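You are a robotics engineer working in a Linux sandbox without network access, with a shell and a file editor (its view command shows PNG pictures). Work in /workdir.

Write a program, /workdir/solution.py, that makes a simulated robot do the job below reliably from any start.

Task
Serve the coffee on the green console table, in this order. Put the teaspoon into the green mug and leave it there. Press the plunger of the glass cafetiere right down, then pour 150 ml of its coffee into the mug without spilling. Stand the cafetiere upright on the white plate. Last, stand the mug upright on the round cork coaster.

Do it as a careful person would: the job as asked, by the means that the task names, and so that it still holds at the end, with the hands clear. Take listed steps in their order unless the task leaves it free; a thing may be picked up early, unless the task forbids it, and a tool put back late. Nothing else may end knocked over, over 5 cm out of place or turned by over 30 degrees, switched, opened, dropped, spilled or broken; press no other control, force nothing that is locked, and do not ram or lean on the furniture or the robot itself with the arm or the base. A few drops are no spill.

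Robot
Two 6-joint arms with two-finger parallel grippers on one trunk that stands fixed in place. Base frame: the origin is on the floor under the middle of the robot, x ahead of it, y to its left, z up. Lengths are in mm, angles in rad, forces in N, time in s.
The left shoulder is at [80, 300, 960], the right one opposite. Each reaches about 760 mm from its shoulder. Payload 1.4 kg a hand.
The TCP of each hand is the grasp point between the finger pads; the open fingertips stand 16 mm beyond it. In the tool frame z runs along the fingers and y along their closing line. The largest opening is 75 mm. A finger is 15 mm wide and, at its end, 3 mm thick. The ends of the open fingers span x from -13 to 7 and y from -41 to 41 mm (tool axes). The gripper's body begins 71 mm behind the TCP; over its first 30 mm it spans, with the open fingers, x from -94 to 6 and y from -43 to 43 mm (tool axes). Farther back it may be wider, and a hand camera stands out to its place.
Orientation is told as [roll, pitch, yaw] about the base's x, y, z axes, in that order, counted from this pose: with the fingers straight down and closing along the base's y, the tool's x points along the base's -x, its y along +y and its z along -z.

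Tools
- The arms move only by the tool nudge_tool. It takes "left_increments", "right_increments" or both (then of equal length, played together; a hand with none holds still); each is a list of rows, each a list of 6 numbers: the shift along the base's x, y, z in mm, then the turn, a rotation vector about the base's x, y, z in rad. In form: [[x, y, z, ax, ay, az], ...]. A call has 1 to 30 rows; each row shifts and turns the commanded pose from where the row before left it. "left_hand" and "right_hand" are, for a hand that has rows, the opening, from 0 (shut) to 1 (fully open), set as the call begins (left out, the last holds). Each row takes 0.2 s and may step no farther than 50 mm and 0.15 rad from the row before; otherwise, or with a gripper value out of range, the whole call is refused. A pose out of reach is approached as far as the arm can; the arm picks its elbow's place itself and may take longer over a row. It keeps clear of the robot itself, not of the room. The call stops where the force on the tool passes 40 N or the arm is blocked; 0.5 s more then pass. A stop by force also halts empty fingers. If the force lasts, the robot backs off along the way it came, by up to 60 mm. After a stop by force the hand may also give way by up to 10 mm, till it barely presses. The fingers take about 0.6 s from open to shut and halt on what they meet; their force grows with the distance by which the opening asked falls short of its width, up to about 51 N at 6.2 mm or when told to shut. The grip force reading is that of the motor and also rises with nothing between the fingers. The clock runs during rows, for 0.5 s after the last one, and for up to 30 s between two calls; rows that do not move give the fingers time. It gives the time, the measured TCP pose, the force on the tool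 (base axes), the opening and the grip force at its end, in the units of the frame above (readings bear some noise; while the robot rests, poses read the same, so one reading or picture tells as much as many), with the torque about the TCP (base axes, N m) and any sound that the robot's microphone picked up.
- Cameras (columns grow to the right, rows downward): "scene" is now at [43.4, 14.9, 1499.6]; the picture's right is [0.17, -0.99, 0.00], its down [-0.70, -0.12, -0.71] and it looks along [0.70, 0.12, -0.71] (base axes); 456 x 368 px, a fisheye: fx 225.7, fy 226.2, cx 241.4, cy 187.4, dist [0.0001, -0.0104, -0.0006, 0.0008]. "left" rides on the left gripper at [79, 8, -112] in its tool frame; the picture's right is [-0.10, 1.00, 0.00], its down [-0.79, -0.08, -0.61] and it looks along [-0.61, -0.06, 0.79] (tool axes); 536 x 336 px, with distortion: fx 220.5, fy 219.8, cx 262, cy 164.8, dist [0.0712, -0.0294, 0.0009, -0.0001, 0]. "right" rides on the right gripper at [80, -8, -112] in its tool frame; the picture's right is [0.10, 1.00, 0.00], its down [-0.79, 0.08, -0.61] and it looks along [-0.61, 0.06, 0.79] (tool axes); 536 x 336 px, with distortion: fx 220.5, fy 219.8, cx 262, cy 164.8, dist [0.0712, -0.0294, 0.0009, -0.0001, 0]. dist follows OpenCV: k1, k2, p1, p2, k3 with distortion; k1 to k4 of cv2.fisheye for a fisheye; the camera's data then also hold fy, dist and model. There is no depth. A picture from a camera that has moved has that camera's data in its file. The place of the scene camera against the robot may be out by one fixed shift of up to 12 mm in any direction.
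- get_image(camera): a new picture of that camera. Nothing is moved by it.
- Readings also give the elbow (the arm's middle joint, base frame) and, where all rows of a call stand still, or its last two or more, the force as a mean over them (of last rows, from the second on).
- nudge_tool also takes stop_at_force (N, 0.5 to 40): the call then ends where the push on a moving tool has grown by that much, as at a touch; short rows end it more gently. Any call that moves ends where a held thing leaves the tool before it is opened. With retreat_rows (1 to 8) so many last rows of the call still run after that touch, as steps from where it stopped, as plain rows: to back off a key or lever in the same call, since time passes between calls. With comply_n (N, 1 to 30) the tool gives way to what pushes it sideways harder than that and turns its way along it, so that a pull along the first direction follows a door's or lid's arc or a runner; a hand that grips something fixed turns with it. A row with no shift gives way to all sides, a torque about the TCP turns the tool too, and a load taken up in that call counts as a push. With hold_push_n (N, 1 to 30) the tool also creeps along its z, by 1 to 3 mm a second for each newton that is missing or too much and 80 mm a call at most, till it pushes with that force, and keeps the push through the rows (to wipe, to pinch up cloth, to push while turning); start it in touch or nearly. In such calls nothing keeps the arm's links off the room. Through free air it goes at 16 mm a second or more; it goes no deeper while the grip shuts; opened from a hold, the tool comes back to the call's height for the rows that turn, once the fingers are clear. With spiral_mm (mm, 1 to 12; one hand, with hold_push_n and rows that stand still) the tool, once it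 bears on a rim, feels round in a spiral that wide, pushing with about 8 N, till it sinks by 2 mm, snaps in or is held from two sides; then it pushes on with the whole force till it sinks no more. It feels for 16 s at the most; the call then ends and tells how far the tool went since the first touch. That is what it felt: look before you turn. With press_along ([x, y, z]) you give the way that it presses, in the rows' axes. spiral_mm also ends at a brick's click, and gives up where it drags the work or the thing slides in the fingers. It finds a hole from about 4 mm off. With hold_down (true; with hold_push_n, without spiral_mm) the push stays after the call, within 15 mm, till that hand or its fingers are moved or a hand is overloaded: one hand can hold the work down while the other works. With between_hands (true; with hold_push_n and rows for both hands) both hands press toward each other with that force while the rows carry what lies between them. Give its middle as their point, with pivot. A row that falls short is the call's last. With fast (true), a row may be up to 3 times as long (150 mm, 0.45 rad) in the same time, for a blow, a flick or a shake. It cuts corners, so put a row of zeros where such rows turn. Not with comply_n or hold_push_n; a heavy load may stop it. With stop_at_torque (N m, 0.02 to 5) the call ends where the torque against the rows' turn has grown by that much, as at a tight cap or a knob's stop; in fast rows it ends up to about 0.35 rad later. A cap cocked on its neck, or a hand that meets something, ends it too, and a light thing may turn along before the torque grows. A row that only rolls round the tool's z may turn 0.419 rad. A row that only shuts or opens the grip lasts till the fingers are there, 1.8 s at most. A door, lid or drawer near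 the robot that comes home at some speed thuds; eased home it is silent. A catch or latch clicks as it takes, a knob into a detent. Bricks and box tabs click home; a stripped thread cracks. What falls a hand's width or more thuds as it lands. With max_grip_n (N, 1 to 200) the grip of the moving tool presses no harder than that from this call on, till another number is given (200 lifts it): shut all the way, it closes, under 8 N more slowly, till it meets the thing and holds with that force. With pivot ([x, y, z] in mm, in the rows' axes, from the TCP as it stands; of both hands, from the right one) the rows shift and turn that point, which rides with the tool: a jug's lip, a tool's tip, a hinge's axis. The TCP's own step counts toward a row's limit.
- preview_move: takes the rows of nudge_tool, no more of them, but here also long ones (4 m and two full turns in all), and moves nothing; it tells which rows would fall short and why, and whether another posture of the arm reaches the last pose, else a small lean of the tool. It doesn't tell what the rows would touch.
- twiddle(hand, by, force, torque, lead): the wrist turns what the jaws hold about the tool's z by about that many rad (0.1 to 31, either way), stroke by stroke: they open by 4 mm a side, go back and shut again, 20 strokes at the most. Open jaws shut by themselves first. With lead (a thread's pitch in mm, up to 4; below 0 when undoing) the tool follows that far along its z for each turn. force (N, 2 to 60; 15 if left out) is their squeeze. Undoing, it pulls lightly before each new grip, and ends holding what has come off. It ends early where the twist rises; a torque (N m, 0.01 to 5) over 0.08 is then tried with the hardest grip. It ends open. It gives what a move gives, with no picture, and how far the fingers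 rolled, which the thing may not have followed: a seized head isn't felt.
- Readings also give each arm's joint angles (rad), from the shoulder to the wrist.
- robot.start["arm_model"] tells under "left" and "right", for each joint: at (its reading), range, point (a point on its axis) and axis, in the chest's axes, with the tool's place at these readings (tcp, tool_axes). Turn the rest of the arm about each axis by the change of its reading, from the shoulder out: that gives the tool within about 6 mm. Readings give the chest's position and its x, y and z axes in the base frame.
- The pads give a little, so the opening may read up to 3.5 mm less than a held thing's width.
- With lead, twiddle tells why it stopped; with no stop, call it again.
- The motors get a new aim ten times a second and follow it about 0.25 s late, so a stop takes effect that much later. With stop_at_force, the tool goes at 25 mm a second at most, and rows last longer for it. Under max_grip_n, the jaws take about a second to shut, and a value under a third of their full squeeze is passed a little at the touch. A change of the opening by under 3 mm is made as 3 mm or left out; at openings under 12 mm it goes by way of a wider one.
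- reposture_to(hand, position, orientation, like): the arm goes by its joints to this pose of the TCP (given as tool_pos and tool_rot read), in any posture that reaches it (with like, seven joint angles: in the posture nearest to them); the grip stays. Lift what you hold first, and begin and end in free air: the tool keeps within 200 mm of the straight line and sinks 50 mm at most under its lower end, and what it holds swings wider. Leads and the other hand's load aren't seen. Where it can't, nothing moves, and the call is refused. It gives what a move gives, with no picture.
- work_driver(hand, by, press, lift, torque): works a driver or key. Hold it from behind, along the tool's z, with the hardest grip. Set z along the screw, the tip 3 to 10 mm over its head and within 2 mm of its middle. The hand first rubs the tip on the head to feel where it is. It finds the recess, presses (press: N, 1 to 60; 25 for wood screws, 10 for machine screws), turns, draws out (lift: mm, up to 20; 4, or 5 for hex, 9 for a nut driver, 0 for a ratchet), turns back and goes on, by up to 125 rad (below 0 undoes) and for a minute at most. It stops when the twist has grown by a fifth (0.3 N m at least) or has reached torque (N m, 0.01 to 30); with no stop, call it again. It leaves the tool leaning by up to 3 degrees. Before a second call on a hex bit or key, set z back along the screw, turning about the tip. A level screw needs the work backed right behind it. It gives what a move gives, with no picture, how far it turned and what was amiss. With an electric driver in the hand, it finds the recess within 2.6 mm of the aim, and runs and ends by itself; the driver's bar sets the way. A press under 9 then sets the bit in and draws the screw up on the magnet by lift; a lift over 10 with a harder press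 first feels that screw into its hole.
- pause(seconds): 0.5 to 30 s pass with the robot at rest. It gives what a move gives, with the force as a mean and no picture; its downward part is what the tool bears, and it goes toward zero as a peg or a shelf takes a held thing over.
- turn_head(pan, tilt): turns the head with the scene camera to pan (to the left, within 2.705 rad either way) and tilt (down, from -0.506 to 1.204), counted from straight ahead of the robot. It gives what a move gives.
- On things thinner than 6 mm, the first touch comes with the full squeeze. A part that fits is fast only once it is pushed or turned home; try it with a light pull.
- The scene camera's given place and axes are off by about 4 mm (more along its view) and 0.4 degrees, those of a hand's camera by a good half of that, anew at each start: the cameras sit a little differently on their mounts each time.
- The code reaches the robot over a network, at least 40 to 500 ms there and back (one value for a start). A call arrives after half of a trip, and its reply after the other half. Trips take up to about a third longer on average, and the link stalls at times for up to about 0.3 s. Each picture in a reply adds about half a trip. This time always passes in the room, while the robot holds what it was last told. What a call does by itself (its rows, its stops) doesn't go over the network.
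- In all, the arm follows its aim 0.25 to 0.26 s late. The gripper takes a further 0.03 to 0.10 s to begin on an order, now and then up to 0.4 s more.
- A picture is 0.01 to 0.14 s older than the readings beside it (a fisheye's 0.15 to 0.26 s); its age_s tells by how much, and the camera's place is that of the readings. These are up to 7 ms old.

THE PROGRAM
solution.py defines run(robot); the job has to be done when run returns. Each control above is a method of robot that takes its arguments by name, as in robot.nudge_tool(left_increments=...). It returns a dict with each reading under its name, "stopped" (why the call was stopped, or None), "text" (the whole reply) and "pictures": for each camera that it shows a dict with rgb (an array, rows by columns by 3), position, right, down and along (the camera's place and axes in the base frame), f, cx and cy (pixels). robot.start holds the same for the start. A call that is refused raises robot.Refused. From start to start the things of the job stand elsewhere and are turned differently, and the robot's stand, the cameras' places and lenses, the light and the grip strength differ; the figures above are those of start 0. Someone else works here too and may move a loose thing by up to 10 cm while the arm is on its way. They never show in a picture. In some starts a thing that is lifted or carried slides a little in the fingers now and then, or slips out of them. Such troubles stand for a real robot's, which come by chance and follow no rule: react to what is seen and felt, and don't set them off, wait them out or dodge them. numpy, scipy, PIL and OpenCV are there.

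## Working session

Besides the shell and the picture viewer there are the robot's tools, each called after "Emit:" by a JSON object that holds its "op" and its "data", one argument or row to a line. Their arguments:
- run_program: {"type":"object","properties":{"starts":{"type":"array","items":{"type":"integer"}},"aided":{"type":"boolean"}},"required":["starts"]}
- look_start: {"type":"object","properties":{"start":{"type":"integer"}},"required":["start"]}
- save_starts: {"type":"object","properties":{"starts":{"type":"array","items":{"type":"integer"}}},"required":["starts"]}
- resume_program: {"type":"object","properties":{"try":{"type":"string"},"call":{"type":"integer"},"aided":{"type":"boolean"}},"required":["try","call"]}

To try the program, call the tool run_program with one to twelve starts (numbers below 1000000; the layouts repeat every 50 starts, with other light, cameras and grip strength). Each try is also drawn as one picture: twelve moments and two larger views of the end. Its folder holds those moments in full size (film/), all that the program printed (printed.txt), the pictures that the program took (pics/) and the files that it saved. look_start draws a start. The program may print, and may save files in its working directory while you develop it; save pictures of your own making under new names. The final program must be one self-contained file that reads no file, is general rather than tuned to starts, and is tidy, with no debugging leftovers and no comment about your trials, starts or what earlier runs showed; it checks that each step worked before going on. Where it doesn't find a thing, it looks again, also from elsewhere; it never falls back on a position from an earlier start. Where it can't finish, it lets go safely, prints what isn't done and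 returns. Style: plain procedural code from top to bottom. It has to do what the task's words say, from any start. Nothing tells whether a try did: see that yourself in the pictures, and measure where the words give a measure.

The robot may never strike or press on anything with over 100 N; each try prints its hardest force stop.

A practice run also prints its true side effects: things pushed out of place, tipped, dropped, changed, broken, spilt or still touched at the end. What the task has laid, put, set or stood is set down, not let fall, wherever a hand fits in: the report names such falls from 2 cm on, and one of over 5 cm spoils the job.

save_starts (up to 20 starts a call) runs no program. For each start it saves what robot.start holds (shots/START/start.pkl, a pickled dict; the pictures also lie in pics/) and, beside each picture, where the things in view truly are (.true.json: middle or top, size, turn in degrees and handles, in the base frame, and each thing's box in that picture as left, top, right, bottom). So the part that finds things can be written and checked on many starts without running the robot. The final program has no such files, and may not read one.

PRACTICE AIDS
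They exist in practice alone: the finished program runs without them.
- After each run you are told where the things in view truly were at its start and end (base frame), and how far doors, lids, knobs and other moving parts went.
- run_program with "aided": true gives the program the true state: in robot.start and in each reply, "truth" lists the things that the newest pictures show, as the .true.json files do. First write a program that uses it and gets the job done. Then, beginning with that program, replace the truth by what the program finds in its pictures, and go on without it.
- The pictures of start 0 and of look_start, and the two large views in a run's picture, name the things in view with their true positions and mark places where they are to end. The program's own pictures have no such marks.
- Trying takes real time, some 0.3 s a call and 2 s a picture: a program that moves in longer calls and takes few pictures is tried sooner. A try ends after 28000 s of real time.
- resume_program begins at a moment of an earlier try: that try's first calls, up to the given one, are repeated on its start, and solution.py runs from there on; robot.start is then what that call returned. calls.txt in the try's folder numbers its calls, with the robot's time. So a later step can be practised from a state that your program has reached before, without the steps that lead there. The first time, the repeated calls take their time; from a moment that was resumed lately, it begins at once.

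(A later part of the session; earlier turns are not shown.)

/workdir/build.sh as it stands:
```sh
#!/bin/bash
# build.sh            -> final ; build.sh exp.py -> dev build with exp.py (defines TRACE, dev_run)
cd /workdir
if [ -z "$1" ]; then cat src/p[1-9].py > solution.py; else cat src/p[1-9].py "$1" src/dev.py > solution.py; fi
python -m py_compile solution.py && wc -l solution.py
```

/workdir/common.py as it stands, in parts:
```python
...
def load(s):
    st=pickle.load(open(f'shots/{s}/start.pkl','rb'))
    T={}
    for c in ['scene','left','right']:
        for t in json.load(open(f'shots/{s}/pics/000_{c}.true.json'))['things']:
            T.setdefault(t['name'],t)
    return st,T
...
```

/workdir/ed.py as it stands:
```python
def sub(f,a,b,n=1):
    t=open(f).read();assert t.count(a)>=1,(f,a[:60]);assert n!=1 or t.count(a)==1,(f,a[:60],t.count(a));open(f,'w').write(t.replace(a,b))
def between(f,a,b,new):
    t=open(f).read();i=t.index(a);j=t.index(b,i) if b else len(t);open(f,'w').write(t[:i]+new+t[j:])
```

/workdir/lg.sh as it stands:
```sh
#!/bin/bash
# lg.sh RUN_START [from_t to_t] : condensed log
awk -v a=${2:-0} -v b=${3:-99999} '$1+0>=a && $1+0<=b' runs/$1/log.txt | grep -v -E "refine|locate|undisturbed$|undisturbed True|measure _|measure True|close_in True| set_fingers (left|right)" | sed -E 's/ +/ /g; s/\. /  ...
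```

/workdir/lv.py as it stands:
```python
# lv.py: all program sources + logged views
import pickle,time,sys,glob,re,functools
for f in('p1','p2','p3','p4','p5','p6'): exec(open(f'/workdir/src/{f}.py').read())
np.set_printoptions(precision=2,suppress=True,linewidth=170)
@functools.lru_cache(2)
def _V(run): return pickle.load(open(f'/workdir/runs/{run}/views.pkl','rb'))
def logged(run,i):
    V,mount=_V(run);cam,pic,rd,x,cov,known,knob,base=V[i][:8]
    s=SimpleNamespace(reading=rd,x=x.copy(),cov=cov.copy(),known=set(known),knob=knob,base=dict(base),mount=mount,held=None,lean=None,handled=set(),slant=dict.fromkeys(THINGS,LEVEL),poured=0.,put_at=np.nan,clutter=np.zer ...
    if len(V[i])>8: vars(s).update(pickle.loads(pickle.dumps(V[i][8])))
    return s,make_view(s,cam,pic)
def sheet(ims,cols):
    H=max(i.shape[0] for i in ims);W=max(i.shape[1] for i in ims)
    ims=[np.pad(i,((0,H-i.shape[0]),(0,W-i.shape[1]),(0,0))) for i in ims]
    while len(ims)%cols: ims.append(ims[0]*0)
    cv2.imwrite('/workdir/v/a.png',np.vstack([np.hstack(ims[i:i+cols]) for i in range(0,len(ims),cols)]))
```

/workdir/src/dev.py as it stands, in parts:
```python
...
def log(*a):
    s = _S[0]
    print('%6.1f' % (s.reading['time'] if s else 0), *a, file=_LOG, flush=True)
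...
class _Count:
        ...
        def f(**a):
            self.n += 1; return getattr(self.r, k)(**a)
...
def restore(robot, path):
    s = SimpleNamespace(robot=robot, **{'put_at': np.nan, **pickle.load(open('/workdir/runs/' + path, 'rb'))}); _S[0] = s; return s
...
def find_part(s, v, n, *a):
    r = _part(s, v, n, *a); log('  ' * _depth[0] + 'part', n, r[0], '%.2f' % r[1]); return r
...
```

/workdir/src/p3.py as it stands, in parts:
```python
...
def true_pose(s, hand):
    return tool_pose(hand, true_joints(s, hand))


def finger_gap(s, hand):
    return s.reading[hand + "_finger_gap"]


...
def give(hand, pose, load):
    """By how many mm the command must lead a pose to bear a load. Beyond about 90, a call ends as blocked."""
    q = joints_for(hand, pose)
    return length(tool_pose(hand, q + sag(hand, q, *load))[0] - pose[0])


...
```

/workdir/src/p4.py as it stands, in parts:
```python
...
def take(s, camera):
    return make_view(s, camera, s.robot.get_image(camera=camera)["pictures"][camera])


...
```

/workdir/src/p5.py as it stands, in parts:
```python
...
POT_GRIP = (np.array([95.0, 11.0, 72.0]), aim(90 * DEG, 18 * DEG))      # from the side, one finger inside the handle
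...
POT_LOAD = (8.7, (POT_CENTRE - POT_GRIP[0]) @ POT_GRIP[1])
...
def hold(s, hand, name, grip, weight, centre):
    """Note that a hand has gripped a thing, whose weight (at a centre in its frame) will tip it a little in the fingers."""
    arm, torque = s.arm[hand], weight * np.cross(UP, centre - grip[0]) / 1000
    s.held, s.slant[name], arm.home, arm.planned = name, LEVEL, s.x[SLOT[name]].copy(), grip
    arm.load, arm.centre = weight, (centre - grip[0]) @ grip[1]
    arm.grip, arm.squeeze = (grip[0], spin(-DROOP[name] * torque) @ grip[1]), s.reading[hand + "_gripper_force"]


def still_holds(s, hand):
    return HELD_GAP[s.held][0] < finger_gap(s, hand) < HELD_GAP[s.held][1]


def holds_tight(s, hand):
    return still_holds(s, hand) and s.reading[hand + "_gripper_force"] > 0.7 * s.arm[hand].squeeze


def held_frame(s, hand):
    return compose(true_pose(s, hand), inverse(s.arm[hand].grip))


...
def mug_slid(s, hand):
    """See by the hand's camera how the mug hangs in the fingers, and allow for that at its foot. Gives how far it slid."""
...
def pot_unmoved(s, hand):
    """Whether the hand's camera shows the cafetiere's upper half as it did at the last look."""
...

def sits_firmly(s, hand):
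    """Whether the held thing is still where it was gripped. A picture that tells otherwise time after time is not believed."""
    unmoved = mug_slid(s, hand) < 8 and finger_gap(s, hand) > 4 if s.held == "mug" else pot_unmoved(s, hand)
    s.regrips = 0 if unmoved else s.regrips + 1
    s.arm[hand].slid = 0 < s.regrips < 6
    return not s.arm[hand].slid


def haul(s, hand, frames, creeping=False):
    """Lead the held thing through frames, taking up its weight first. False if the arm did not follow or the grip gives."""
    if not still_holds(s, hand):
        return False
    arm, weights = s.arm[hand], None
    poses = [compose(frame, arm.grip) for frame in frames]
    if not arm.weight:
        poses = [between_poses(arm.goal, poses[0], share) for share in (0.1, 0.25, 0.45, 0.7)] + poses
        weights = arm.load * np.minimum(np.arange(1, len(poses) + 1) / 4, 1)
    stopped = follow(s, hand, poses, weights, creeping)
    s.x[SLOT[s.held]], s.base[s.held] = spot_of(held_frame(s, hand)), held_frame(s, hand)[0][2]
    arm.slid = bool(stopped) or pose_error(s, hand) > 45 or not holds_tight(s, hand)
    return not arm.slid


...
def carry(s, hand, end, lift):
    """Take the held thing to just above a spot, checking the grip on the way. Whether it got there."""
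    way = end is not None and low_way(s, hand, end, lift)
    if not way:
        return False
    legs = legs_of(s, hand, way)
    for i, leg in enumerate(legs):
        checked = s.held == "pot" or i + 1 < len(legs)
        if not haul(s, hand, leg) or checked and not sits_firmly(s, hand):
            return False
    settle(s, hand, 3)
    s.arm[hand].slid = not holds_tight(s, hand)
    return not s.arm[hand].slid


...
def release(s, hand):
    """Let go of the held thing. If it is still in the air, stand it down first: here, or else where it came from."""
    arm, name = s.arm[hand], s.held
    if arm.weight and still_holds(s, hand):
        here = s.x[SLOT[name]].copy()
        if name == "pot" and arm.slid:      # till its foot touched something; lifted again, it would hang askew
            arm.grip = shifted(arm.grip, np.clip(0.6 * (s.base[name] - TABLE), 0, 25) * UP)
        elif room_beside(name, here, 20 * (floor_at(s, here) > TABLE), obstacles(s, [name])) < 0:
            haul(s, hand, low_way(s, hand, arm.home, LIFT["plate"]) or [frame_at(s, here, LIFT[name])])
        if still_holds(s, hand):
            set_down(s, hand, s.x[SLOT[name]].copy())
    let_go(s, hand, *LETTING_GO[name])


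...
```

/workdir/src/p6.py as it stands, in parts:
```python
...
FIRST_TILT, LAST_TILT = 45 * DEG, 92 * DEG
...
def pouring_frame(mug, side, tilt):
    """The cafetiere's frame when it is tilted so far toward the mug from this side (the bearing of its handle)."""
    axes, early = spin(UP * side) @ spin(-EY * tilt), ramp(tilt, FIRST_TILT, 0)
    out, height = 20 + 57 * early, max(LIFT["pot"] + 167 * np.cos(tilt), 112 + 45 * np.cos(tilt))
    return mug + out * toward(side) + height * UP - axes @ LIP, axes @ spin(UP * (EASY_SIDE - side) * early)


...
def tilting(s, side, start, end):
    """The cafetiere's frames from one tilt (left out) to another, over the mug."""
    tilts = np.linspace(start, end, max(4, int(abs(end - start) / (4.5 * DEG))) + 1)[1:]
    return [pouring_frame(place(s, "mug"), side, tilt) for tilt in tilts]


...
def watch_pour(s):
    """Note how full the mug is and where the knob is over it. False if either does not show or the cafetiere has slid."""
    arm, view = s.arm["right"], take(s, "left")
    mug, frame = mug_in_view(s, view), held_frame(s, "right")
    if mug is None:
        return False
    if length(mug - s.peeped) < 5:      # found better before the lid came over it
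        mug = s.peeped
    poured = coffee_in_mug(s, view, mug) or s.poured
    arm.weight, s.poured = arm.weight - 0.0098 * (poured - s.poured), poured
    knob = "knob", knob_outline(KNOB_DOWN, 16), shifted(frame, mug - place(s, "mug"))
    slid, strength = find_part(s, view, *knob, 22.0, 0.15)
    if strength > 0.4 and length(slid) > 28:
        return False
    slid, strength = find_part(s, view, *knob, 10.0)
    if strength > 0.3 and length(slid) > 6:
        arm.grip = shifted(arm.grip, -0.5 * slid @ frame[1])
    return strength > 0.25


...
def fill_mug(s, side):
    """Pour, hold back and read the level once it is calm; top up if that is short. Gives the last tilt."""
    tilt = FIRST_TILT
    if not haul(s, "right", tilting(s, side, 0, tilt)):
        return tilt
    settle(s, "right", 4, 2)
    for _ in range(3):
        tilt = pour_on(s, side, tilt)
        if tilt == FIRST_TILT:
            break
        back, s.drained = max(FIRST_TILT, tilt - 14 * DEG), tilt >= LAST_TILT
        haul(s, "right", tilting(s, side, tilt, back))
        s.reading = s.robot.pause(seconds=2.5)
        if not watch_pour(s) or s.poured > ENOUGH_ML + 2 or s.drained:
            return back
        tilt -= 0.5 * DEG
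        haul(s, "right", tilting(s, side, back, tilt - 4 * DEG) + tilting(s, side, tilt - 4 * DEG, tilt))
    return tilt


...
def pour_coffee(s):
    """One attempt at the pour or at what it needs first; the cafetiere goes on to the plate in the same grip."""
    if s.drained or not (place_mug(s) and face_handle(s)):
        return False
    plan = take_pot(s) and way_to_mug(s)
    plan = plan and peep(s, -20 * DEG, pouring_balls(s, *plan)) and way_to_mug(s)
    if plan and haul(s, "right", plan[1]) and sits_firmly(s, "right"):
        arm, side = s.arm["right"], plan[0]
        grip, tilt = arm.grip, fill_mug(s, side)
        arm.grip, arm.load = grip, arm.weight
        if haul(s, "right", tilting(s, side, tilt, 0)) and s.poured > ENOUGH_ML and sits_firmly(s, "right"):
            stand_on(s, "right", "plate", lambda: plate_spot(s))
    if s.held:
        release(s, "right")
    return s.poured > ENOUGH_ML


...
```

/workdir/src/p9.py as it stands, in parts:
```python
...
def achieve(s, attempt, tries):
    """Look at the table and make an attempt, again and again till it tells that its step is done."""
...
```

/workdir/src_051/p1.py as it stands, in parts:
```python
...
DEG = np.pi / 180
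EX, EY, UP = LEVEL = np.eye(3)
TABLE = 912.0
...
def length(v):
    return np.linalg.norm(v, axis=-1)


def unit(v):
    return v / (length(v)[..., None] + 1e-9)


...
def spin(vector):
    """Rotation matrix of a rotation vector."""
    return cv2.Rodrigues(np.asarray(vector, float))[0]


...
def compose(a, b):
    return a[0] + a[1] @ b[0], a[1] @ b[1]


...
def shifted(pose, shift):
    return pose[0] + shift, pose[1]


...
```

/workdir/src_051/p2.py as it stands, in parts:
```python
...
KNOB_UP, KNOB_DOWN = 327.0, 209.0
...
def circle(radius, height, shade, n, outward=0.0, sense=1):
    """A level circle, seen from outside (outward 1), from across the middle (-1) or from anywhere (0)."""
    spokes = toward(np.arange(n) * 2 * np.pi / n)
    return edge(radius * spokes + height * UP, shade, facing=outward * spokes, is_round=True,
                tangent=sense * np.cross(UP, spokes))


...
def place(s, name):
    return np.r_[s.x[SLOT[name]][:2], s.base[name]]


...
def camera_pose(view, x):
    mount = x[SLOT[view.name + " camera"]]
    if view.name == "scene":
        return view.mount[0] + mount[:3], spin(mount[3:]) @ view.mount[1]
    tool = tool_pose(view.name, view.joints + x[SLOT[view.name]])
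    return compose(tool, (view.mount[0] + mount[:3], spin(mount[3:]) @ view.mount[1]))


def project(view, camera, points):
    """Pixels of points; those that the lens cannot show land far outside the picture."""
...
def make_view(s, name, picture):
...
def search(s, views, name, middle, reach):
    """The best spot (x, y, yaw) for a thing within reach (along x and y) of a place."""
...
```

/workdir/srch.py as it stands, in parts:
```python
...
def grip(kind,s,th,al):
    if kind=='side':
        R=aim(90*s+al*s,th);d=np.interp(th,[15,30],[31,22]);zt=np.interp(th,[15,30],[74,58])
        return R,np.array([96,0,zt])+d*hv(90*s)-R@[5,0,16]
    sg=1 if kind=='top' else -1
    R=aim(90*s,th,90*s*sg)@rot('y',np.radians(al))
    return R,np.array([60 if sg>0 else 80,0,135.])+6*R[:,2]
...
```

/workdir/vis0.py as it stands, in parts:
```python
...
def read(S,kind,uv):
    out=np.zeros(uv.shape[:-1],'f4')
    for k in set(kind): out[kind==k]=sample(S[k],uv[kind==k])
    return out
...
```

View /workdir/v/a.png

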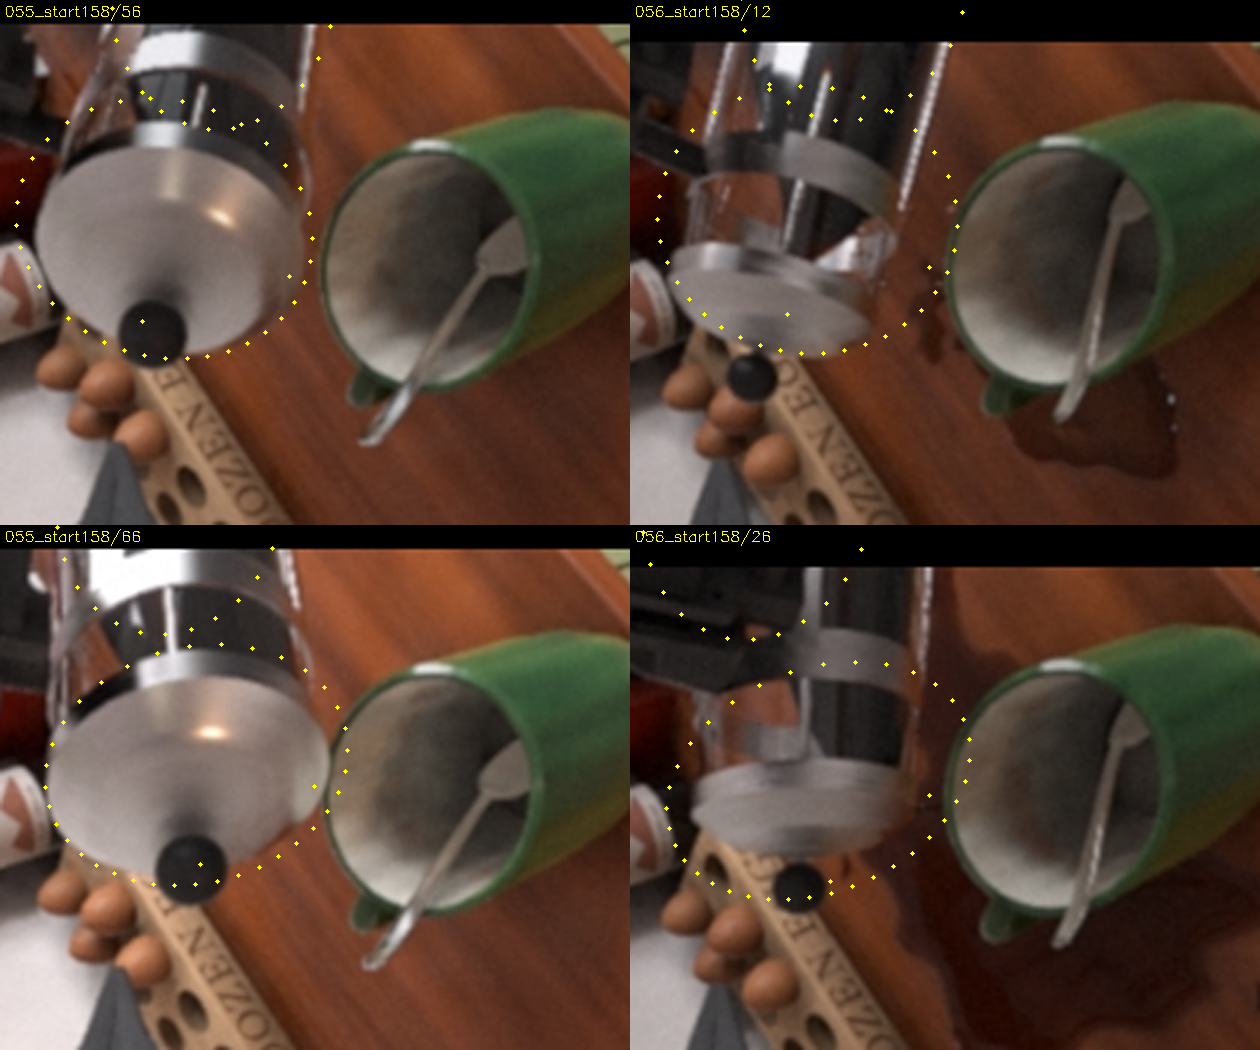

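```bash
cd /workdir && export OMP_NUM_THREADS=1 && cat src/p1.py | sed -n 1,180p | grep -n "^def \|^[A-Z]" | head -60; cat > t53.py <<'E'
exec(open('lv.py').read())
from scipy.optimize import least_squares
s,v=logged('056_start158',12); cam=camera_pose(v,s.x); f=held_frame(s,'right'); T=true_pose(s,'right')
c=project(v,cam,place(s,'mug')+150*UP).astype(int); R=105
def px(P): return (np.array(P,float)-[630,0])/3-.5-R+c
knob=px([[752,352],[777,377],[752,402],[727,377]])
lid=px([[672,258],[700,243],[745,243],[790,255],[835,275],[865,300],[874,322]])   # lower edge of the lid's skirt, near side
top=px([[670,280],[700,318],[750,342],[800,352],[850,350]])
band=px([[693,176],[740,173],[790,178],[840,196],[885,228]])
def res(p):
    Rm=spin(p[3:])@f[1]; o=f[0]+p[:3]
    out=[]
    k=project(v,cam,o+KNOB_DOWN*Rm[:,2]); d=length(o+KNOB_DOWN*Rm[:,2]-cam[0]); a=unit(np.cross(o+KNOB_DOWN*Rm[:,2]-cam[0],UP))
    r=length(project(v,cam,o+KNOB_DOWN*Rm[:,2]+12*a)-k)
    out+=list(length(knob-k)-r)
    for pts,rad,h in((lid,49,167),(top,49,178),(band,48,145)):
        C=project(v,cam,o+circle(rad,h,0,720)[:,:3]@Rm.T); out+=list(length(pts[:,None]-C).min(1))
    return np.r_[out,p[:3]/300]
best=min((least_squares(res,np.r_[np.random.normal(0,40,3),np.random.normal(0,.3,3)],x_scale=[10]*3+[.1]*3) for _ in range(25)),key=lambda r:r.cost)
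p=best.x; Rm=spin(p[3:])@f[1]; o=f[0]+p[:3]
print(best.cost,'cam',cam[0]); print('expected axis',f[1][:,2],'knob',f[0]+209*f[1][:,2],'base',f[0]); print('found axis',Rm[:,2],'knob',o+209*Rm[:,2],'base',o)
print('axis in expected frame',Rm[:,2]@f[1]); print('tcp',T[0],'tcp along axis',(T[0]-o)@Rm[:,2],'radial',length(np.cross(T[0]-o,Rm[:,2])))
E
python t53.py; W=200 ./lg.sh 056_start158 447 470 | grep -v "part\|pic"; cat runs/056_start158/calls.txt | sed -n 175,190p | cut -c1-200
```

```text
3:Lengths are in mm and angles in rad. A pose is a pair (position, rotation matrix) in the base frame.
14:DEG = np.pi / 180
15:EX, EY, UP = LEVEL = np.eye(3)
16:TABLE = 912.0
17:SIDE = {"left": 1.0, "right": -1.0}
22:def length(v):
26:def unit(v):
30:def ramp(x, zero, one):
34:def wrap(angle):
38:def by_cost(plans):
43:def cheapest(plans):
48:def toward(angle):
53:def bearing(v):
57:def spin(vector):
62:def turn_between(a, b):
66:def yawed(points, angle):
73:def aim(heading, pitch, roll=0.0):
78:def compose(a, b):
82:def inverse(a):
86:def shifted(pose, shift):
90:def between_poses(a, b, share):
94:def line(a, b, step=30.0, turn=0.12):
102:UPPER_ARM, FOREARM, WRIST_LINK, ELBOW_BEND = 264.0, 252.3, 74.0, 0.2401
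103:WRIST_TO_TCP = np.array([44.0, 0.0, 166.3])
104:JOINT_LOW = np.array([-1.7, -1.4, 0.75, -1.5, -1.5, -2.0])
105:JOINT_HIGH = np.array([1.7, 1.6, 2.9, 1.5, 1.5, 2.0])
106:LEEWAY = np.array([0.1, 0.1, 0.35, 0.03, 0.03, 0.05])         # of the commands beyond that range
107:STIFFNESS = np.array([80.0, 80.0, 80.0, 10.0, 10.0, 10.0])      # N m per rad
108:FRICTION = np.array([0.25, 0.45, 0.55, 0.5, 0.4, 0.35]) * DEG    # by how much a moving joint trails,
109:LOAD_FRICTION = 0.04                                             # and its share of what a load bends it
112:def shoulder(hand):
116:def skeleton(hand, q):
129:def tool_pose(hand, q):
133:def joints_for(hand, pose):
147:def joint_margin(q):
151:def read_pose(reading, hand):
156:def sag(hand, q, weight, centre):
162:def hand_balls(gap):
171:def arm_balls(hand, q, gap):
40.04306380636397 cam [ 272.63  170.46 1247.35]
expected axis [-0.07  0.7   0.71] knob [ 432.72   90.86 1115.56] base [446.52 -56.04 967.54]
found axis [0.47 0.64 0.61] knob [ 514.05   73.48 1088.06] base [415.85 -59.99 960.68]
axis in expected frame [0.01 0.53 0.85]
tcp [ 458.9   -71.41 1085.61] tcp along axis 89.06777616604973 radial 98.26920534813777
 448.0  r 4 <[429 2 1126] h-13 p0 r-90> err [-0.2 -3.4 9] [2.2 -1.2 -0.8] lag 16 F [-0.7,-3.9,-0.8] gap 11.2 55.4 w2.2 
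 448.0 ML 0 tilt 89.7
 449.7  r 4 <[429 4 1127] h-13 p-0 r-91> err [-0.2 -3.1 9.1] [2.5 -1.2 -0.8] lag 19 F [-1.1,-6.0,-0.8] gap 11.2 55.9 w1.2 
 449.7 -> pour_on 1.62
 451.1  r 4 <[431 -19 1113] h-13 p4 r-78> err [-1.1 7.7 -30.1] [-5.7 4.4 2.3] lag 30 F [0.4,-0.6,-9.7] gap 11.2 56.0 w1.2 
 454.1 -> fill_mug 1.38
 458.3  r 17 <[396 -92 1010] h-34 p18 r2> err [-0.1 -3.2 16.5] [-0.8 -2 -0.4] lag 19 F [-1.0,-1.8,1.9] gap 11.2 55.7 w1.2 
 458.3 release right
 458.3 set_down right [444.9 -12.8 -2.2]
 461.1  r 11 <[399 -97 984] h-35 p18 r-0> err [5.6 1.6 22.2] [1.6 -4.6 -1] lag 28 F [-1.2,-4.1,2.3] gap 11.2 55.6 w0.0 
 461.1 let_go right 41.00 [10.3 -0 -96.5]
 461.8  r 1 <[399 -97 984] h-35 p18 r-0> err [5.7 1.5 21.4] [1.4 -4.6 -1] lag 34 F [0.1,-1.8,5.8] gap 11.2 56.7 w0.0 
 463.2 -> set_fingers 41.20
 465.2  r 7 <[321 -41 1004] h-27 p18 r0> err [-6.5 -2.4 3.1] [-2.2 2.2 0.2] lag 7 F [0.6,4.2,2.3] gap 41.2 0.1 w0.0 
 465.2 -> pour_coffee False
 465.2 travel left <[310 410 1100] h-25 p38 r0> gap=0
 469.5  l 18 <[310 410 1100] h-25 p38 r-0> err [-2.6 -1.5 -1.2] [0 0.3 0] lag 1 F [1.4,0.7,3.5] gap 0.0 41.0 w0.0 
 469.5 travel right <[310 -410 1100] h25 p38 r-0> gap=0
175 378.7 s nudge_tool
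176 378.8 s get_image
177 383.9 s nudge_tool
178 384.0 s get_image
179 386.6 s nudge_tool
180 386.7 s get_image
181 388.3 s nudge_tool
182 388.4 s get_image
183 390.1 s nudge_tool
184 390.1 s get_image
185 391.8 s nudge_tool
186 391.8 s get_image
187 393.5 s nudge_tool
188 393.5 s get_image
189 395.2 s nudge_tool
190 395.2 s get_image
```

```bash
cd /workdir && cat > src/x8.py <<'E'

TRACE = 'sits_firmly carry best_stance'
RUN, SNAP, VIEW, PEEP = open('/workdir/resume.txt').read().split()
def dev_run(robot):
    s = restore(robot, RUN + '/snap_%s.pkl' % SNAP)
    V = pickle.load(open('/workdir/runs/%s/views.pkl' % RUN, 'rb'))[0][int(VIEW)]
    s.reading, s.x, s.cov, s.known, s.knob, s.base = V[2:8]
    s.held, s.lean, s.arm, s.slant = V[8]['held'], V[8]['lean'], V[8]['arm'], V[8]['slant']
    s.arm['left'].view = None; s.arm['right'].view = make_view(s, 'right', V[1])
    side = -85 * DEG
    take(s, 'left')
    for a in range(0, 45, 9):
        haul(s, 'right', tilting(s, side, a * DEG, (a + 9) * DEG))
        pot_unmoved(s, 'right'); take(s, 'left')
E
echo "056_start158 1 11 10" > resume.txt; ./build.sh src/x8.py
```

```text
2051 solution.py
```

Emit:
{"op": "resume_program", "data": {
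  "try": "056_start158",
  "call": 178
}}

```text
start 158: the program ran to its end; ended at 392 s after 16 calls; force stops 0; side effects: cafetiere tipped; cafetiere is still touched; picture: runs/057_start158/film.png
truly, at the start (base frame, mm): teaspoon middle [432.0, 249.0, 919.0], turned 102.0 degrees; green mug middle [597.0, 184.0, 962.0], turned -21.0 degrees; cafetiere plunger middle [552.0, 0.0, 1115.0], slid to 0.2 (shut 0.0, open 118.0); cafetiere middle [553.0, 28.0, 996.0], turned 88.0 degrees; side plate middle [490.0, -263.0, 922.0], turned 79.0 degrees; coaster middle [460.0, 424.0, 915.0], turned -33.0 degrees; left console drawer middle [547.0, 226.0, 808.0], slid to 0.0 (shut 0.0, open 270.0); fork middle [598.0, 227.0, 798.0], turned -180.0 degrees; middle console drawer middle [547.0, -90.0, 808.0], slid to 0.0 (shut 0.0, open 270.0); right console drawer middle [547.0, -407.0, 808.0], slid to 0.0 (shut 0.0, open 270.0); colander middle [590.0, 245.0, 604.0], turned -145.0 degrees; cafetiere lid middle [552.0, 0.0, 1094.0], turned 88.0 degrees; mixing bowl middle [590.0, 245.0, 578.0], turned -180.0 degrees; blender dial middle [641.0, -518.0, 986.0], turned to 0.0 degrees (shut 0.0, open 90.0)
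truly, at the end (base frame, mm): teaspoon middle [433.0, 115.0, 976.0], turned -109.0 degrees; green mug middle [450.0, 113.0, 962.0], turned 19.0 degrees; cafetiere plunger middle [438.0, -4.0, 1025.0], slid to 118.0 (shut 0.0, open 118.0); cafetiere middle [440.0, -24.0, 1044.0], turned -84.0 degrees; side plate middle [490.0, -263.0, 922.0], turned 79.0 degrees; coaster middle [460.0, 424.0, 915.0], turned -33.0 degrees; cafetiere lid middle [442.0, 67.0, 1089.0], turned -83.0 degrees; middle console drawer middle [547.0, -90.0, 808.0], slid to 0.0 (shut 0.0, open 270.0); egg middle [735.0, -8.0, 968.0], turned 180.0 degrees; egg middle [735.0, 47.0, 968.0], turned 180.0 degrees; cream cookbook middle [738.0, -249.0, 1039.0], turned -180.0 degrees; recipe notebook middle [757.0, -222.0, 1014.0], turned -180.0 degrees; wine bottle middle [785.0, -155.0, 1072.0], turned -130.0 degrees; white cookbook middle [737.0, -276.0, 1041.0], turned -180.0 degrees; egg middle [789.0, -63.0, 968.0], turned -180.0 degrees; egg middle [789.0, -8.0, 968.0], turned -180.0 degrees
truly, parts that move: cafetiere plunger slides from 0 (shut) to 118 (open) mm: 0.2 at the start, 0.2 to 118 on the way, 118 at the end; left console drawer slides from 0 (shut) to 270 (open) mm: 0 at the start, 0 to 0 on the way, 0 at the end; middle console drawer slides from 0 (shut) to 270 (open) mm: 0 at the start, 0 to 0 on the way, 0 at the end; right console drawer slides from 0 (shut) to 270 (open) mm: 0 at the start, 0 to 0 on the way, 0 at the end; blender dial turns from 0 (shut) to 90 (open) degrees: 0 at the start, 0 to 0 on the way, 0 at the end; blender rotor turns from 0 (shut) to 360 (open) degrees: -0 at the start, -0 to -0 on the way, -0 at the end
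```

```bash
cd /workdir && export OMP_NUM_THREADS=1 && W=170 ./lg.sh 057_start158 | grep -v pic; python vw.py 057_start158 0.6 4 0- 1- 2- 3- 4- 5- 6- 7- 8- 9- 10-
```

```text
 385.6  r 4 <[409 -100 1030] h-28 p13 r-6> err [0.8 0.3 -5.1] [0.8 1.2 -0.3] lag 60 F [1.8,10.9,-7.0] gap 11.0 55.7 w8.7 
 385.6 LIKE 0.76 [0 0]
 387.2  r 4 <[421 -101 1049] h-23 p10 r-15> err [0.5 -0.1 -2.9] [-0.1 0.1 -0.3] lag 60 F [3.4,5.6,-8.2] gap 11.0 55.5 w8.7 
 387.2 LIKE 0.87 [0 0]
 388.9  r 4 <[434 -97 1066] h-17 p9 r-24> err [-0.4 -0.8 -1.9] [-0.1 -0.1 -0.2] lag 71 F [-3.2,-3.6,-13.8] gap 11.0 56.2 w8.7 
 388.9 LIKE 0.98 [0 0]
 390.5  r 4 <[446 -87 1079] h-12 p10 r-34> err [-0.8 -3 -1] [-0.7 0.2 -0.2] lag 61 F [0.3,0.3,-9.7] gap 11.0 56.4 w8.7 
 390.5 LIKE 0.87 [1 5]
 392.1  r 4 <[458 -71 1089] h-8 p13 r-44> err [-0.5 -3.5 -1.1] [-0.7 -0.2 -0.3] lag 62 F [-6.1,-6.7,-14.0] gap 10.8 55.9 w8.7 
 392.1 LIKE 0.97 [0 1]
 392.1 AT coaster [455.5 433.7 -2.1] mug [431.1 114.3 17.5] plate [491.5 -256.9 -1.3] pot [446.1 -60.6 -85.3] knob 209.0 lean 58 ml 0
```

View /workdir/v/a.png

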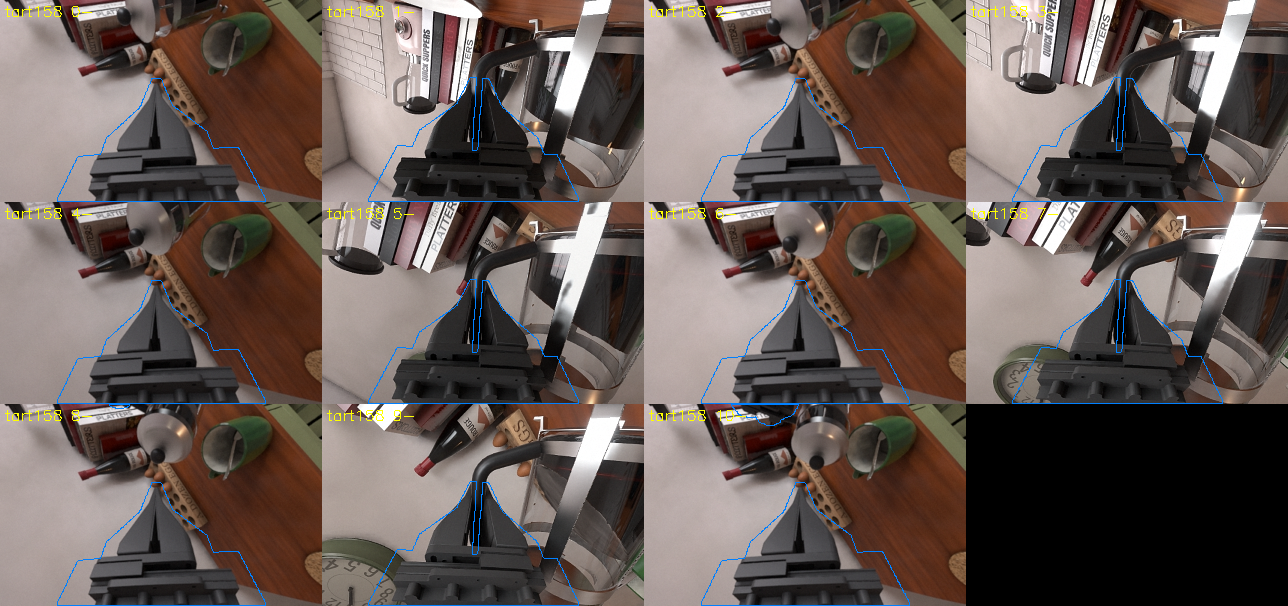

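```bash
cd /workdir && python - <<'E'
import glob,re,numpy as np
for r in sorted(glob.glob('runs/05[1-6]_*/log.txt')):
    L=[l for l in open(r) if 'part knob' in l]
    if not L: continue
    v=np.array([[float(x) for x in re.findall(r'-?\d+\.?\d*',l.split('knob')[1])] for l in L])
    d=np.linalg.norm(v[:,:3],axis=1)
    print(r[5:17],len(v)//2,'first %.2f d%.0f'%(v[1,3],d[1]),'min %.2f med %.2f'%(v[1::2,3].min(),np.median(v[1::2,3])),'dmax %.0f'%d[0::2].max())
E
```

```text
051_start146 25 first 0.74 d8 min 0.57 med 0.67 dmax 16
051_start147 25 first 0.71 d6 min 0.55 med 0.62 dmax 6
051_start148 23 first 0.62 d4 min 0.53 med 0.59 dmax 10
051_start149 26 first 0.70 d5 min 0.49 med 0.59 dmax 15
051_start156 27 first 0.49 d3 min 0.46 med 0.64 dmax 7
051_start160 25 first 0.73 d7 min 0.40 med 0.58 dmax 10
051_start168 24 first 0.69 d4 min 0.46 med 0.56 dmax 11
051_start178 24 first 0.74 d5 min 0.51 med 0.66 dmax 8
051_start187 23 first 0.72 d6 min 0.54 med 0.61 dmax 9
051_start195 29 first 0.64 d7 min 0.57 med 0.62 dmax 7
052_start150 26 first 0.69 d6 min 0.53 med 0.62 dmax 6
052_start151 24 first 0.65 d3 min 0.53 med 0.62 dmax 8
052_start152 28 first 0.68 d5 min 0.47 med 0.55 dmax 6
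052_start153 27 first 0.68 d5 min 0.45 med 0.53 dmax 7
052_start154 22 first 0.69 d8 min 0.40 med 0.67 dmax 9
052_start155 24 first 0.69 d5 min 0.46 med 0.53 dmax 8
053_start157 36 first 0.68 d1 min 0.45 med 0.56 dmax 6
053_start159 25 first 0.72 d7 min 0.59 med 0.71 dmax 7
053_start161 24 first 0.73 d10 min 0.47 med 0.65 dmax 12
053_start162 28 first 0.66 d4 min 0.57 med 0.66 dmax 6
053_start163 23 first 0.70 d8 min 0.57 med 0.61 dmax 10
053_start165 26 first 0.61 d7 min 0.44 med 0.54 dmax 9
055_start158 25 first 0.68 d9 min 0.53 med 0.61 dmax 23
055_start164 25 first 0.68 d9 min 0.57 med 0.67 dmax 14
055_start166 27 first 0.73 d2 min 0.61 med 0.67 dmax 11
055_start167 27 first 0.68 d10 min 0.45 med 0.56 dmax 11
055_start169 25 first 0.70 d8 min 0.47 med 0.64 dmax 8
055_start170 25 first 0.64 d8 min 0.60 med 0.64 dmax 9
055_start171 26 first 0.66 d5 min 0.62 med 0.68 dmax 6
055_start172 24 first 0.64 d8 min 0.49 med 0.57 dmax 8
055_start173 24 first 0.64 d13 min 0.46 med 0.54 dmax 13
055_start174 28 first 0.71 d7 min 0.49 med 0.57 dmax 9
056_start158 37 first 0.35 d17 min 0.26 med 0.34 dmax 30
```

```bash
cd /workdir && for r in 055_start158 051_start149; do echo $r; grep -E "part knob| ML " runs/$r/log.txt | awk '/ML/{printf "\n%s %s %s |",$1,$3,$5} /knob/{ $1="";$2="";$3=""; printf "%s",$0}' | head -30; echo; done
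```

```text
055_start158

67.8 0  |
289.2 0 1.1 |
297.8 0 44.8 |   [ 17.2 -3.5 -14.6] 0.68   [ 6.3 1.7 -6.8] 0.68
299.5 0 46.7 |   [ 16.2 -6.9 -11.7] 0.69   [ 5.7 -1.8 -3.8] 0.69
301.2 0 47.5 |   [ 14.7 -6.5 -10.6] 0.69   [ 5.4 -1.9 -3.6] 0.69
302.9 0 49.0 |   [11.1 -5.4 -8.6] 0.68   [ 4. -1.9 -3.2] 0.68
304.6 0 50.5 |   [12.1 -5.6 -8.5] 0.67   [ 4.6 -1.9 -2.8] 0.67
306.3 0 51.9 |   [10.9 -5.2 -7.8] 0.67   [ 4.1 -2. -2.6] 0.67
308.0 0 53.6 |   [12. -5.6 -8. ] 0.63   [ 4.6 -2.1 -2.2] 0.63
309.7 0 54.8 |   [11.9 -4.8 -8.4] 0.63   [ 4.6 -1.5 -2.6] 0.63
311.6 0 56.2 |   [12.6 -5.3 -7.1] 0.62   [ 5.2 -2. -1.3] 0.62
313.2 0 56.9 |   [12.9 -5.5 -8.1] 0.63   [ 5.2 -2.1 -2.1] 0.63
314.9 0 58.2 |   [12.6 -5. -7.3] 0.61   [ 5.2 -1.8 -1.6] 0.61
316.6 0 59.5 |   [12.4 -5. -7. ] 0.59   [ 5.2 -1.9 -1.3] 0.59
318.4 0 60.5 |   [13.2 -5.2 -8. ] 0.61   [ 5.2 -2. -1.9] 0.61
320.1 0 62.0 |   [12. -5. -6.5] 0.59   [ 4.8 -2.1 -0.9] 0.59
321.8 -4 62.8 |   [12. -5.2 -5.8] 0.59   [ 4.9 -2.5 -0.4] 0.59
323.5 15 63.9 |   [11.9 -5.1 -5.7] 0.59   [ 5.1 -2.5 -0.5] 0.58
325.2 35 65.4 |   [13.3 -5.5 -6.4] 0.58   [ 5.6 -2.7 -0.4] 0.58
326.9 66 66.5 |   [10.6 -4. -5.8] 0.55   [ 4.4 -1.7 -1. ] 0.55
328.6 101 67.2 |   [ 9.8 -3.7 -5.2] 0.54   [ 4.1 -1.7 -0.7] 0.54
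330.2 120 67.6 |   [10.6 -4. -5.5] 0.54   [ 4.5 -1.8 -0.6] 0.54
331.9 128 67.5 |   [10. -3.7 -5.1] 0.54   [ 4.1 -1.7 -0.5] 0.53
333.6 139 67.9 |   [10. -3.8 -4.6] 0.54   [ 4.5 -1.8 -0.2] 0.54
335.3 138 67.9 |   [10.1 -3.8 -4.7] 0.54   [ 4.4 -1.8 -0.2] 0.54
337.0 146 67.9 |   [10.1 -3.8 -4.7] 0.54   [ 4.3 -1.8 -0.1] 0.53
341.7 150 54.3 |   [ 9.1 -3. -7.7] 0.64   [ 3.1 -0.4 -3. ] 0.64
051_start149

71.9 0  |
266.1 0 1.0 |
276.4 0 45.0 |   [10.6 -3. -8.4] 0.70   [ 4.3 0.2 -3.4] 0.70
278.7 0 46.9 |   [10.8 -3.4 -7.7] 0.71   [ 4.7 -0.4 -2.7] 0.71
280.9 0 48.0 |   [11.4 -3.9 -8.7] 0.70   [ 4.8 -0.6 -3.2] 0.70
283.1 0 49.4 |   [11.1 -3.5 -8.1] 0.70   [ 4.8 -0.4 -2.8] 0.70
285.3 0 50.8 |   [10.8 -3.3 -7.6] 0.70   [ 4.7 -0.5 -2.5] 0.70
287.5 0 51.8 |   [11.3 -4.1 -7.8] 0.69   [ 4.8 -1. -2.4] 0.69
289.7 0 53.0 |   [11.4 -4.1 -7.8] 0.71   [ 4.9 -1.2 -2.4] 0.71
291.9 0 54.5 |   [11.6 -4.4 -7.6] 0.64   [ 5. -1.4 -1.9] 0.64
294.1 0 54.8 |   [12. -4.5 -7.8] 0.69   [ 5.1 -1.4 -2.2] 0.69
296.3 0 57.3 |   [11.6 -4.7 -7.8] 0.62   [ 4.8 -1.8 -2.1] 0.62
298.5 0 58.2 |   [11.9 -4.7 -7.2] 0.61   [ 4.9 -1.7 -1.3] 0.61
300.8 0 60.4 |   [10.1 -4.1 -5.4] 0.58   [ 4.6 -1.7 -0.5] 0.58
302.9 0 60.3 |   [11.8 -4.9 -6.9] 0.58   [ 5. -2.2 -1.2] 0.58
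305.1 0 61.8 |   [12.2 -4.6 -6.8] 0.56   [ 5.2 -1.9 -1. ] 0.55
307.4 7 63.2 |   [13.1 -4.7 -5.6] 0.53   [ 6.2 -2. 0.2] 0.53
309.6 37 64.1 |   [ 9. -4. -6.6] 0.51   [ 3.4 -1.9 -1.7] 0.51
311.8 60 65.4 |   [ 7.6 -3.5 -5.5] 0.60   [ 2.9 -1.7 -1.3] 0.59
314.0 99 66.1 |   [ 8.3 -3.5 -5.7] 0.50   [ 3.2 -1.6 -1.3] 0.49
316.2 111 67.2 |   [ 7.5 -3. -5.4] 0.59   [ 2.9 -1.4 -1.3] 0.59
318.4 123 65.9 |   [ 9.6 -3.2 -6.8] 0.54   [ 3.8 -1.1 -1.8] 0.54
320.5 125 67.0 |   [ 8.6 -3.3 -5.8] 0.58   [ 3.5 -1.4 -1.3] 0.57
322.7 126 66.9 |   [ 8.7 -3.2 -6.2] 0.59   [ 3.4 -1.2 -1.5] 0.59
324.8 137 67.8 |   [ 6.8 -2.4 -4.4] 0.59   [ 3. -0.9 -1. ] 0.59
327.0 138 67.4 |   [ 8.5 -2.8 -5.8] 0.58   [ 3.4 -1. -1.2] 0.58
329.2 145 67.5 |   [ 7. -2.6 -4.3] 0.58   [ 2.9 -1. -0.6] 0.58
334.6 151 53.4 |   [ 5.4 0.3 -7. ] 0.62   [ 1.7 2. -3.7] 0.61
```

```bash
cd /workdir && export OMP_NUM_THREADS=1 && cat > t54.py <<'E'
exec(open('lv.py').read())
for r in sorted(glob.glob('runs/05[135]_*/log.txt')):
    t=open(r).read(); m=re.search(r'fill_mug (-?[\d.]+)',t)
    if not m: continue
    at=re.findall(r'AT .*?mug \[([^\]]*)\]',t[:m.start()])[-1]; mug=np.r_[[float(x) for x in at.split()][:2],TABLE]; side=float(m.group(1))
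    print(r[5:17],mug[:2].round(),round(side/DEG),[round(give('right',compose(pouring_frame(mug,side,a*DEG),POT_GRIP),POT_LOAD)) for a in range(0,64,9)])
E
python t54.py
```

```text
051_start146 [426. 134.] -85 [50, 52, 53, 55, 57, 57, 53, 49]
051_start147 [501. 109.] -95 [58, 58, 57, 57, 57, 57, 52, 49]
051_start148 [527.  40.] -105 [61, 59, 57, 55, 52, 50, 47, 44]
051_start149 [499. 108.] -95 [58, 57, 57, 57, 57, 56, 52, 49]
051_start156 [546.  62.] -105 [63, 61, 59, 56, 54, 53, 49, 47]
051_start160 [530.  92.] -95 [63, 63, 63, 63, 63, 62, 57, 54]
051_start168 [520. 107.] -95 [61, 61, 61, 61, 60, 60, 55, 52]
051_start178 [518.  31.] -95 [64, 64, 65, 65, 64, 62, 57, 53]
051_start187 [523. 120.] -95 [61, 61, 61, 61, 61, 60, 56, 53]
051_start195 [502.  75.] -95 [59, 59, 59, 59, 59, 58, 53, 49]
053_start157 [501. 107.] -95 [58, 58, 58, 58, 57, 57, 52, 49]
053_start159 [505.  68.] -95 [60, 60, 60, 60, 59, 58, 54, 50]
053_start161 [505.  82.] -95 [59, 59, 59, 59, 59, 58, 53, 50]
053_start162 [557.  44.] -105 [66, 64, 61, 59, 57, 55, 51, 48]
053_start163 [500.  83.] -95 [58, 58, 58, 58, 58, 57, 52, 49]
053_start165 [544.  52.] -105 [63, 61, 59, 57, 55, 53, 49, 46]
055_start158 [429. 138.] -85 [51, 52, 53, 55, 57, 58, 53, 49]
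055_start164 [502.  85.] -95 [59, 59, 59, 59, 58, 57, 53, 49]
055_start166 [493.  79.] -95 [57, 57, 57, 57, 57, 56, 51, 48]
055_start167 [493.  82.] -95 [57, 57, 57, 57, 57, 56, 51, 48]
055_start169 [504.  84.] -95 [59, 59, 59, 59, 59, 58, 53, 50]
055_start170 [502. 108.] -95 [58, 58, 58, 58, 57, 57, 52, 49]
055_start171 [504.  64.] -95 [60, 60, 60, 60, 60, 58, 54, 50]
055_start172 [502.  84.] -95 [59, 58, 59, 59, 58, 57, 53, 49]
055_start173 [476. 131.] -95 [54, 54, 53, 53, 53, 52, 49, 46]
055_start174 [502.  79.] -95 [59, 59, 59, 59, 58, 57, 53, 49]
```

```bash
cd /workdir && cp -r src src_057 && cat > e.py <<'E'
from ed import *
sub('src/p5.py','''    arm.load, arm.centre = weight, (centre - grip[0]) @ grip[1]
''','''    arm.load, arm.centre, arm.slid = weight, (centre - grip[0]) @ grip[1], False
''')
between('src/p5.py','def sits_firmly(s, hand):','def haul(','''def sits_firmly(s, hand):
    """Whether the held thing is still where it was gripped. Pictures that deny it grip after grip are not believed."""
    unmoved = mug_slid(s, hand) < 8 and finger_gap(s, hand) > 4 if s.held == "mug" else pot_unmoved(s, hand)
    s.arm[hand].slid |= not unmoved and s.regrips < 5
    return not s.arm[hand].slid


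''')
sub('src/p5.py','''    arm.slid = bool(stopped) or pose_error''','''    arm.slid |= bool(stopped) or pose_error''')
sub('src/p5.py','''    s.arm[hand].slid = not holds_tight(s, hand)
''','''    s.arm[hand].slid |= not holds_tight(s, hand)
''')
sub('src/p5.py','''    arm, name = s.arm[hand], s.held
    if arm.weight and still_holds(s, hand):
''','''    arm, name = s.arm[hand], s.held
    s.regrips = s.regrips + 1 if arm.slid else 0
    if arm.weight and still_holds(s, hand):
''')
sub('src/p6.py','''    if strength > 0.4 and length(slid) > 28:
        return False
    slid, strength = find_part(s, view, *knob, 10.0)
    if strength > 0.3 and length(slid) > 6:
        arm.grip = shifted(arm.grip, -0.5 * slid @ frame[1])
    return strength > 0.25
''','''    if strength < 0.45 or length(slid) > 28:
        return sits_firmly(s, "right") and strength < 0.45
    slid = find_part(s, view, *knob, 10.0)[0]
    if length(slid) > 6:
        arm.grip = shifted(arm.grip, -0.5 * slid @ frame[1])
    return not arm.slid
''')
sub('src/p6.py','''    tilt = FIRST_TILT
    if not haul(s, "right", tilting(s, side, 0, tilt)):
        return tilt
''','''    tilts = np.linspace(0, FIRST_TILT, 6)
    for start, tilt in zip(tilts, tilts[1:]):
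        if not (haul(s, "right", tilting(s, side, start, tilt)) and sits_firmly(s, "right")):
            return tilt
''')
E
PYTHONPATH=/workdir python e.py && sed -n '/^def watch_pour/,/^def plate_spot/p' src/p6.py
```

```text
def watch_pour(s):
    """Note how full the mug is and where the knob is over it. False if either does not show or the cafetiere has slid."""
    arm, view = s.arm["right"], take(s, "left")
    mug, frame = mug_in_view(s, view), held_frame(s, "right")
    if mug is None:
        return False
    if length(mug - s.peeped) < 5:      # found better before the lid came over it
        mug = s.peeped
    poured = coffee_in_mug(s, view, mug) or s.poured
    arm.weight, s.poured = arm.weight - 0.0098 * (poured - s.poured), poured
    knob = "knob", knob_outline(KNOB_DOWN, 16), shifted(frame, mug - place(s, "mug"))
    slid, strength = find_part(s, view, *knob, 22.0, 0.15)
    if strength < 0.45 or length(slid) > 28:
        return sits_firmly(s, "right") and strength < 0.45
    slid = find_part(s, view, *knob, 10.0)[0]
    if length(slid) > 6:
        arm.grip = shifted(arm.grip, -0.5 * slid @ frame[1])
    return not arm.slid


def pour_on(s, side, tilt):
    """Tilt the cafetiere on from this tilt, in ever smaller steps, till the mug has its coffee. Gives the last tilt."""
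    before = [s.poured] * 2
    while tilt < LAST_TILT and (watch_pour(s) or watch_pour(s)):
        missing, gain = WANTED_ML - RUN_ON_ML - s.poured, max(0.0, (s.poured - before[-2]) / 2)
        before.append(s.poured)
        if missing < 0.5 + 0.3 * gain:
            break
        if pose_error(s, "right") > 9 and missing > 50:
            learn_trim(s, "right")
        start, tilt = tilt, tilt + np.clip((missing - gain) / 80, 0.1, 1.3) * DEG
        if not haul(s, "right", tilting(s, side, start, tilt), creeping=True):
            break
    return tilt


def fill_mug(s, side):
    """Pour, hold back and read the level once it is calm; top up if that is short. Gives the last tilt."""
    tilts = np.linspace(0, FIRST_TILT, 6)
    for start, tilt in zip(tilts, tilts[1:]):
        if not (haul(s, "right", tilting(s, side, start, tilt)) and sits_firmly(s, "right")):
            return tilt
    settle(s, "right", 4, 2)
    for _ in range(3):
        tilt = pour_on(s, side, tilt)
        if tilt == FIRST_TILT:
            break
        back, s.drained = max(FIRST_TILT, tilt - 14 * DEG), tilt >= LAST_TILT
        haul(s, "right", tilting(s, side, tilt, back))
        s.reading = s.robot.pause(seconds=2.5)
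        if not watch_pour(s) or s.poured > ENOUGH_ML + 2 or s.drained:
            return back
        tilt -= 0.5 * DEG
        haul(s, "right", tilting(s, side, back, tilt - 4 * DEG) + tilting(s, side, tilt - 4 * DEG, tilt))
    return tilt


def plate_spot(s):
```

```bash
cd /workdir && cat > e.py <<'E'
from ed import *
sub('src/p6.py','''        grip, tilt = arm.grip, fill_mug(s, side)
        arm.grip, arm.load = grip, arm.weight
''','''        grip, view, tilt = arm.grip, arm.view, fill_mug(s, side)
        arm.grip, arm.view, arm.load = grip, view, arm.weight
''')
E
PYTHONPATH=/workdir python e.py && cat > src/x8.py <<'E'

TRACE = 'sits_firmly carry best_stance'
def dev_run(robot):
    RUN = '056_start158'
    s = restore(robot, RUN + '/snap_1.pkl')
    VV = pickle.load(open('/workdir/runs/%s/views.pkl' % RUN, 'rb'))[0]; V = VV[12]
    s.reading, s.x, s.cov, s.known, s.knob, s.base = V[2:8]
    s.held, s.lean, s.arm, s.slant = V[8]['held'], V[8]['lean'], V[8]['arm'], V[8]['slant']
    s.arm['left'].view = None; s.arm['right'].view = make_view(s, 'right', VV[11][1]); s.peeped = place(s, 'mug')
    side = -85 * DEG
    log(watch_pour(s))
    haul(s, 'right', tilting(s, side, FIRST_TILT, 0))
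    take(s, 'right'); take(s, 'left'); take(s, 'scene')
    release(s, 'right')
    take(s, 'right'); take(s, 'left'); take(s, 'scene')
    for a, n in [(pour_coffee, 3)]:
        if not achieve(s, a, n): print('failed', a); break
E
./build.sh src/x8.py
```

```text
2055 solution.py
```

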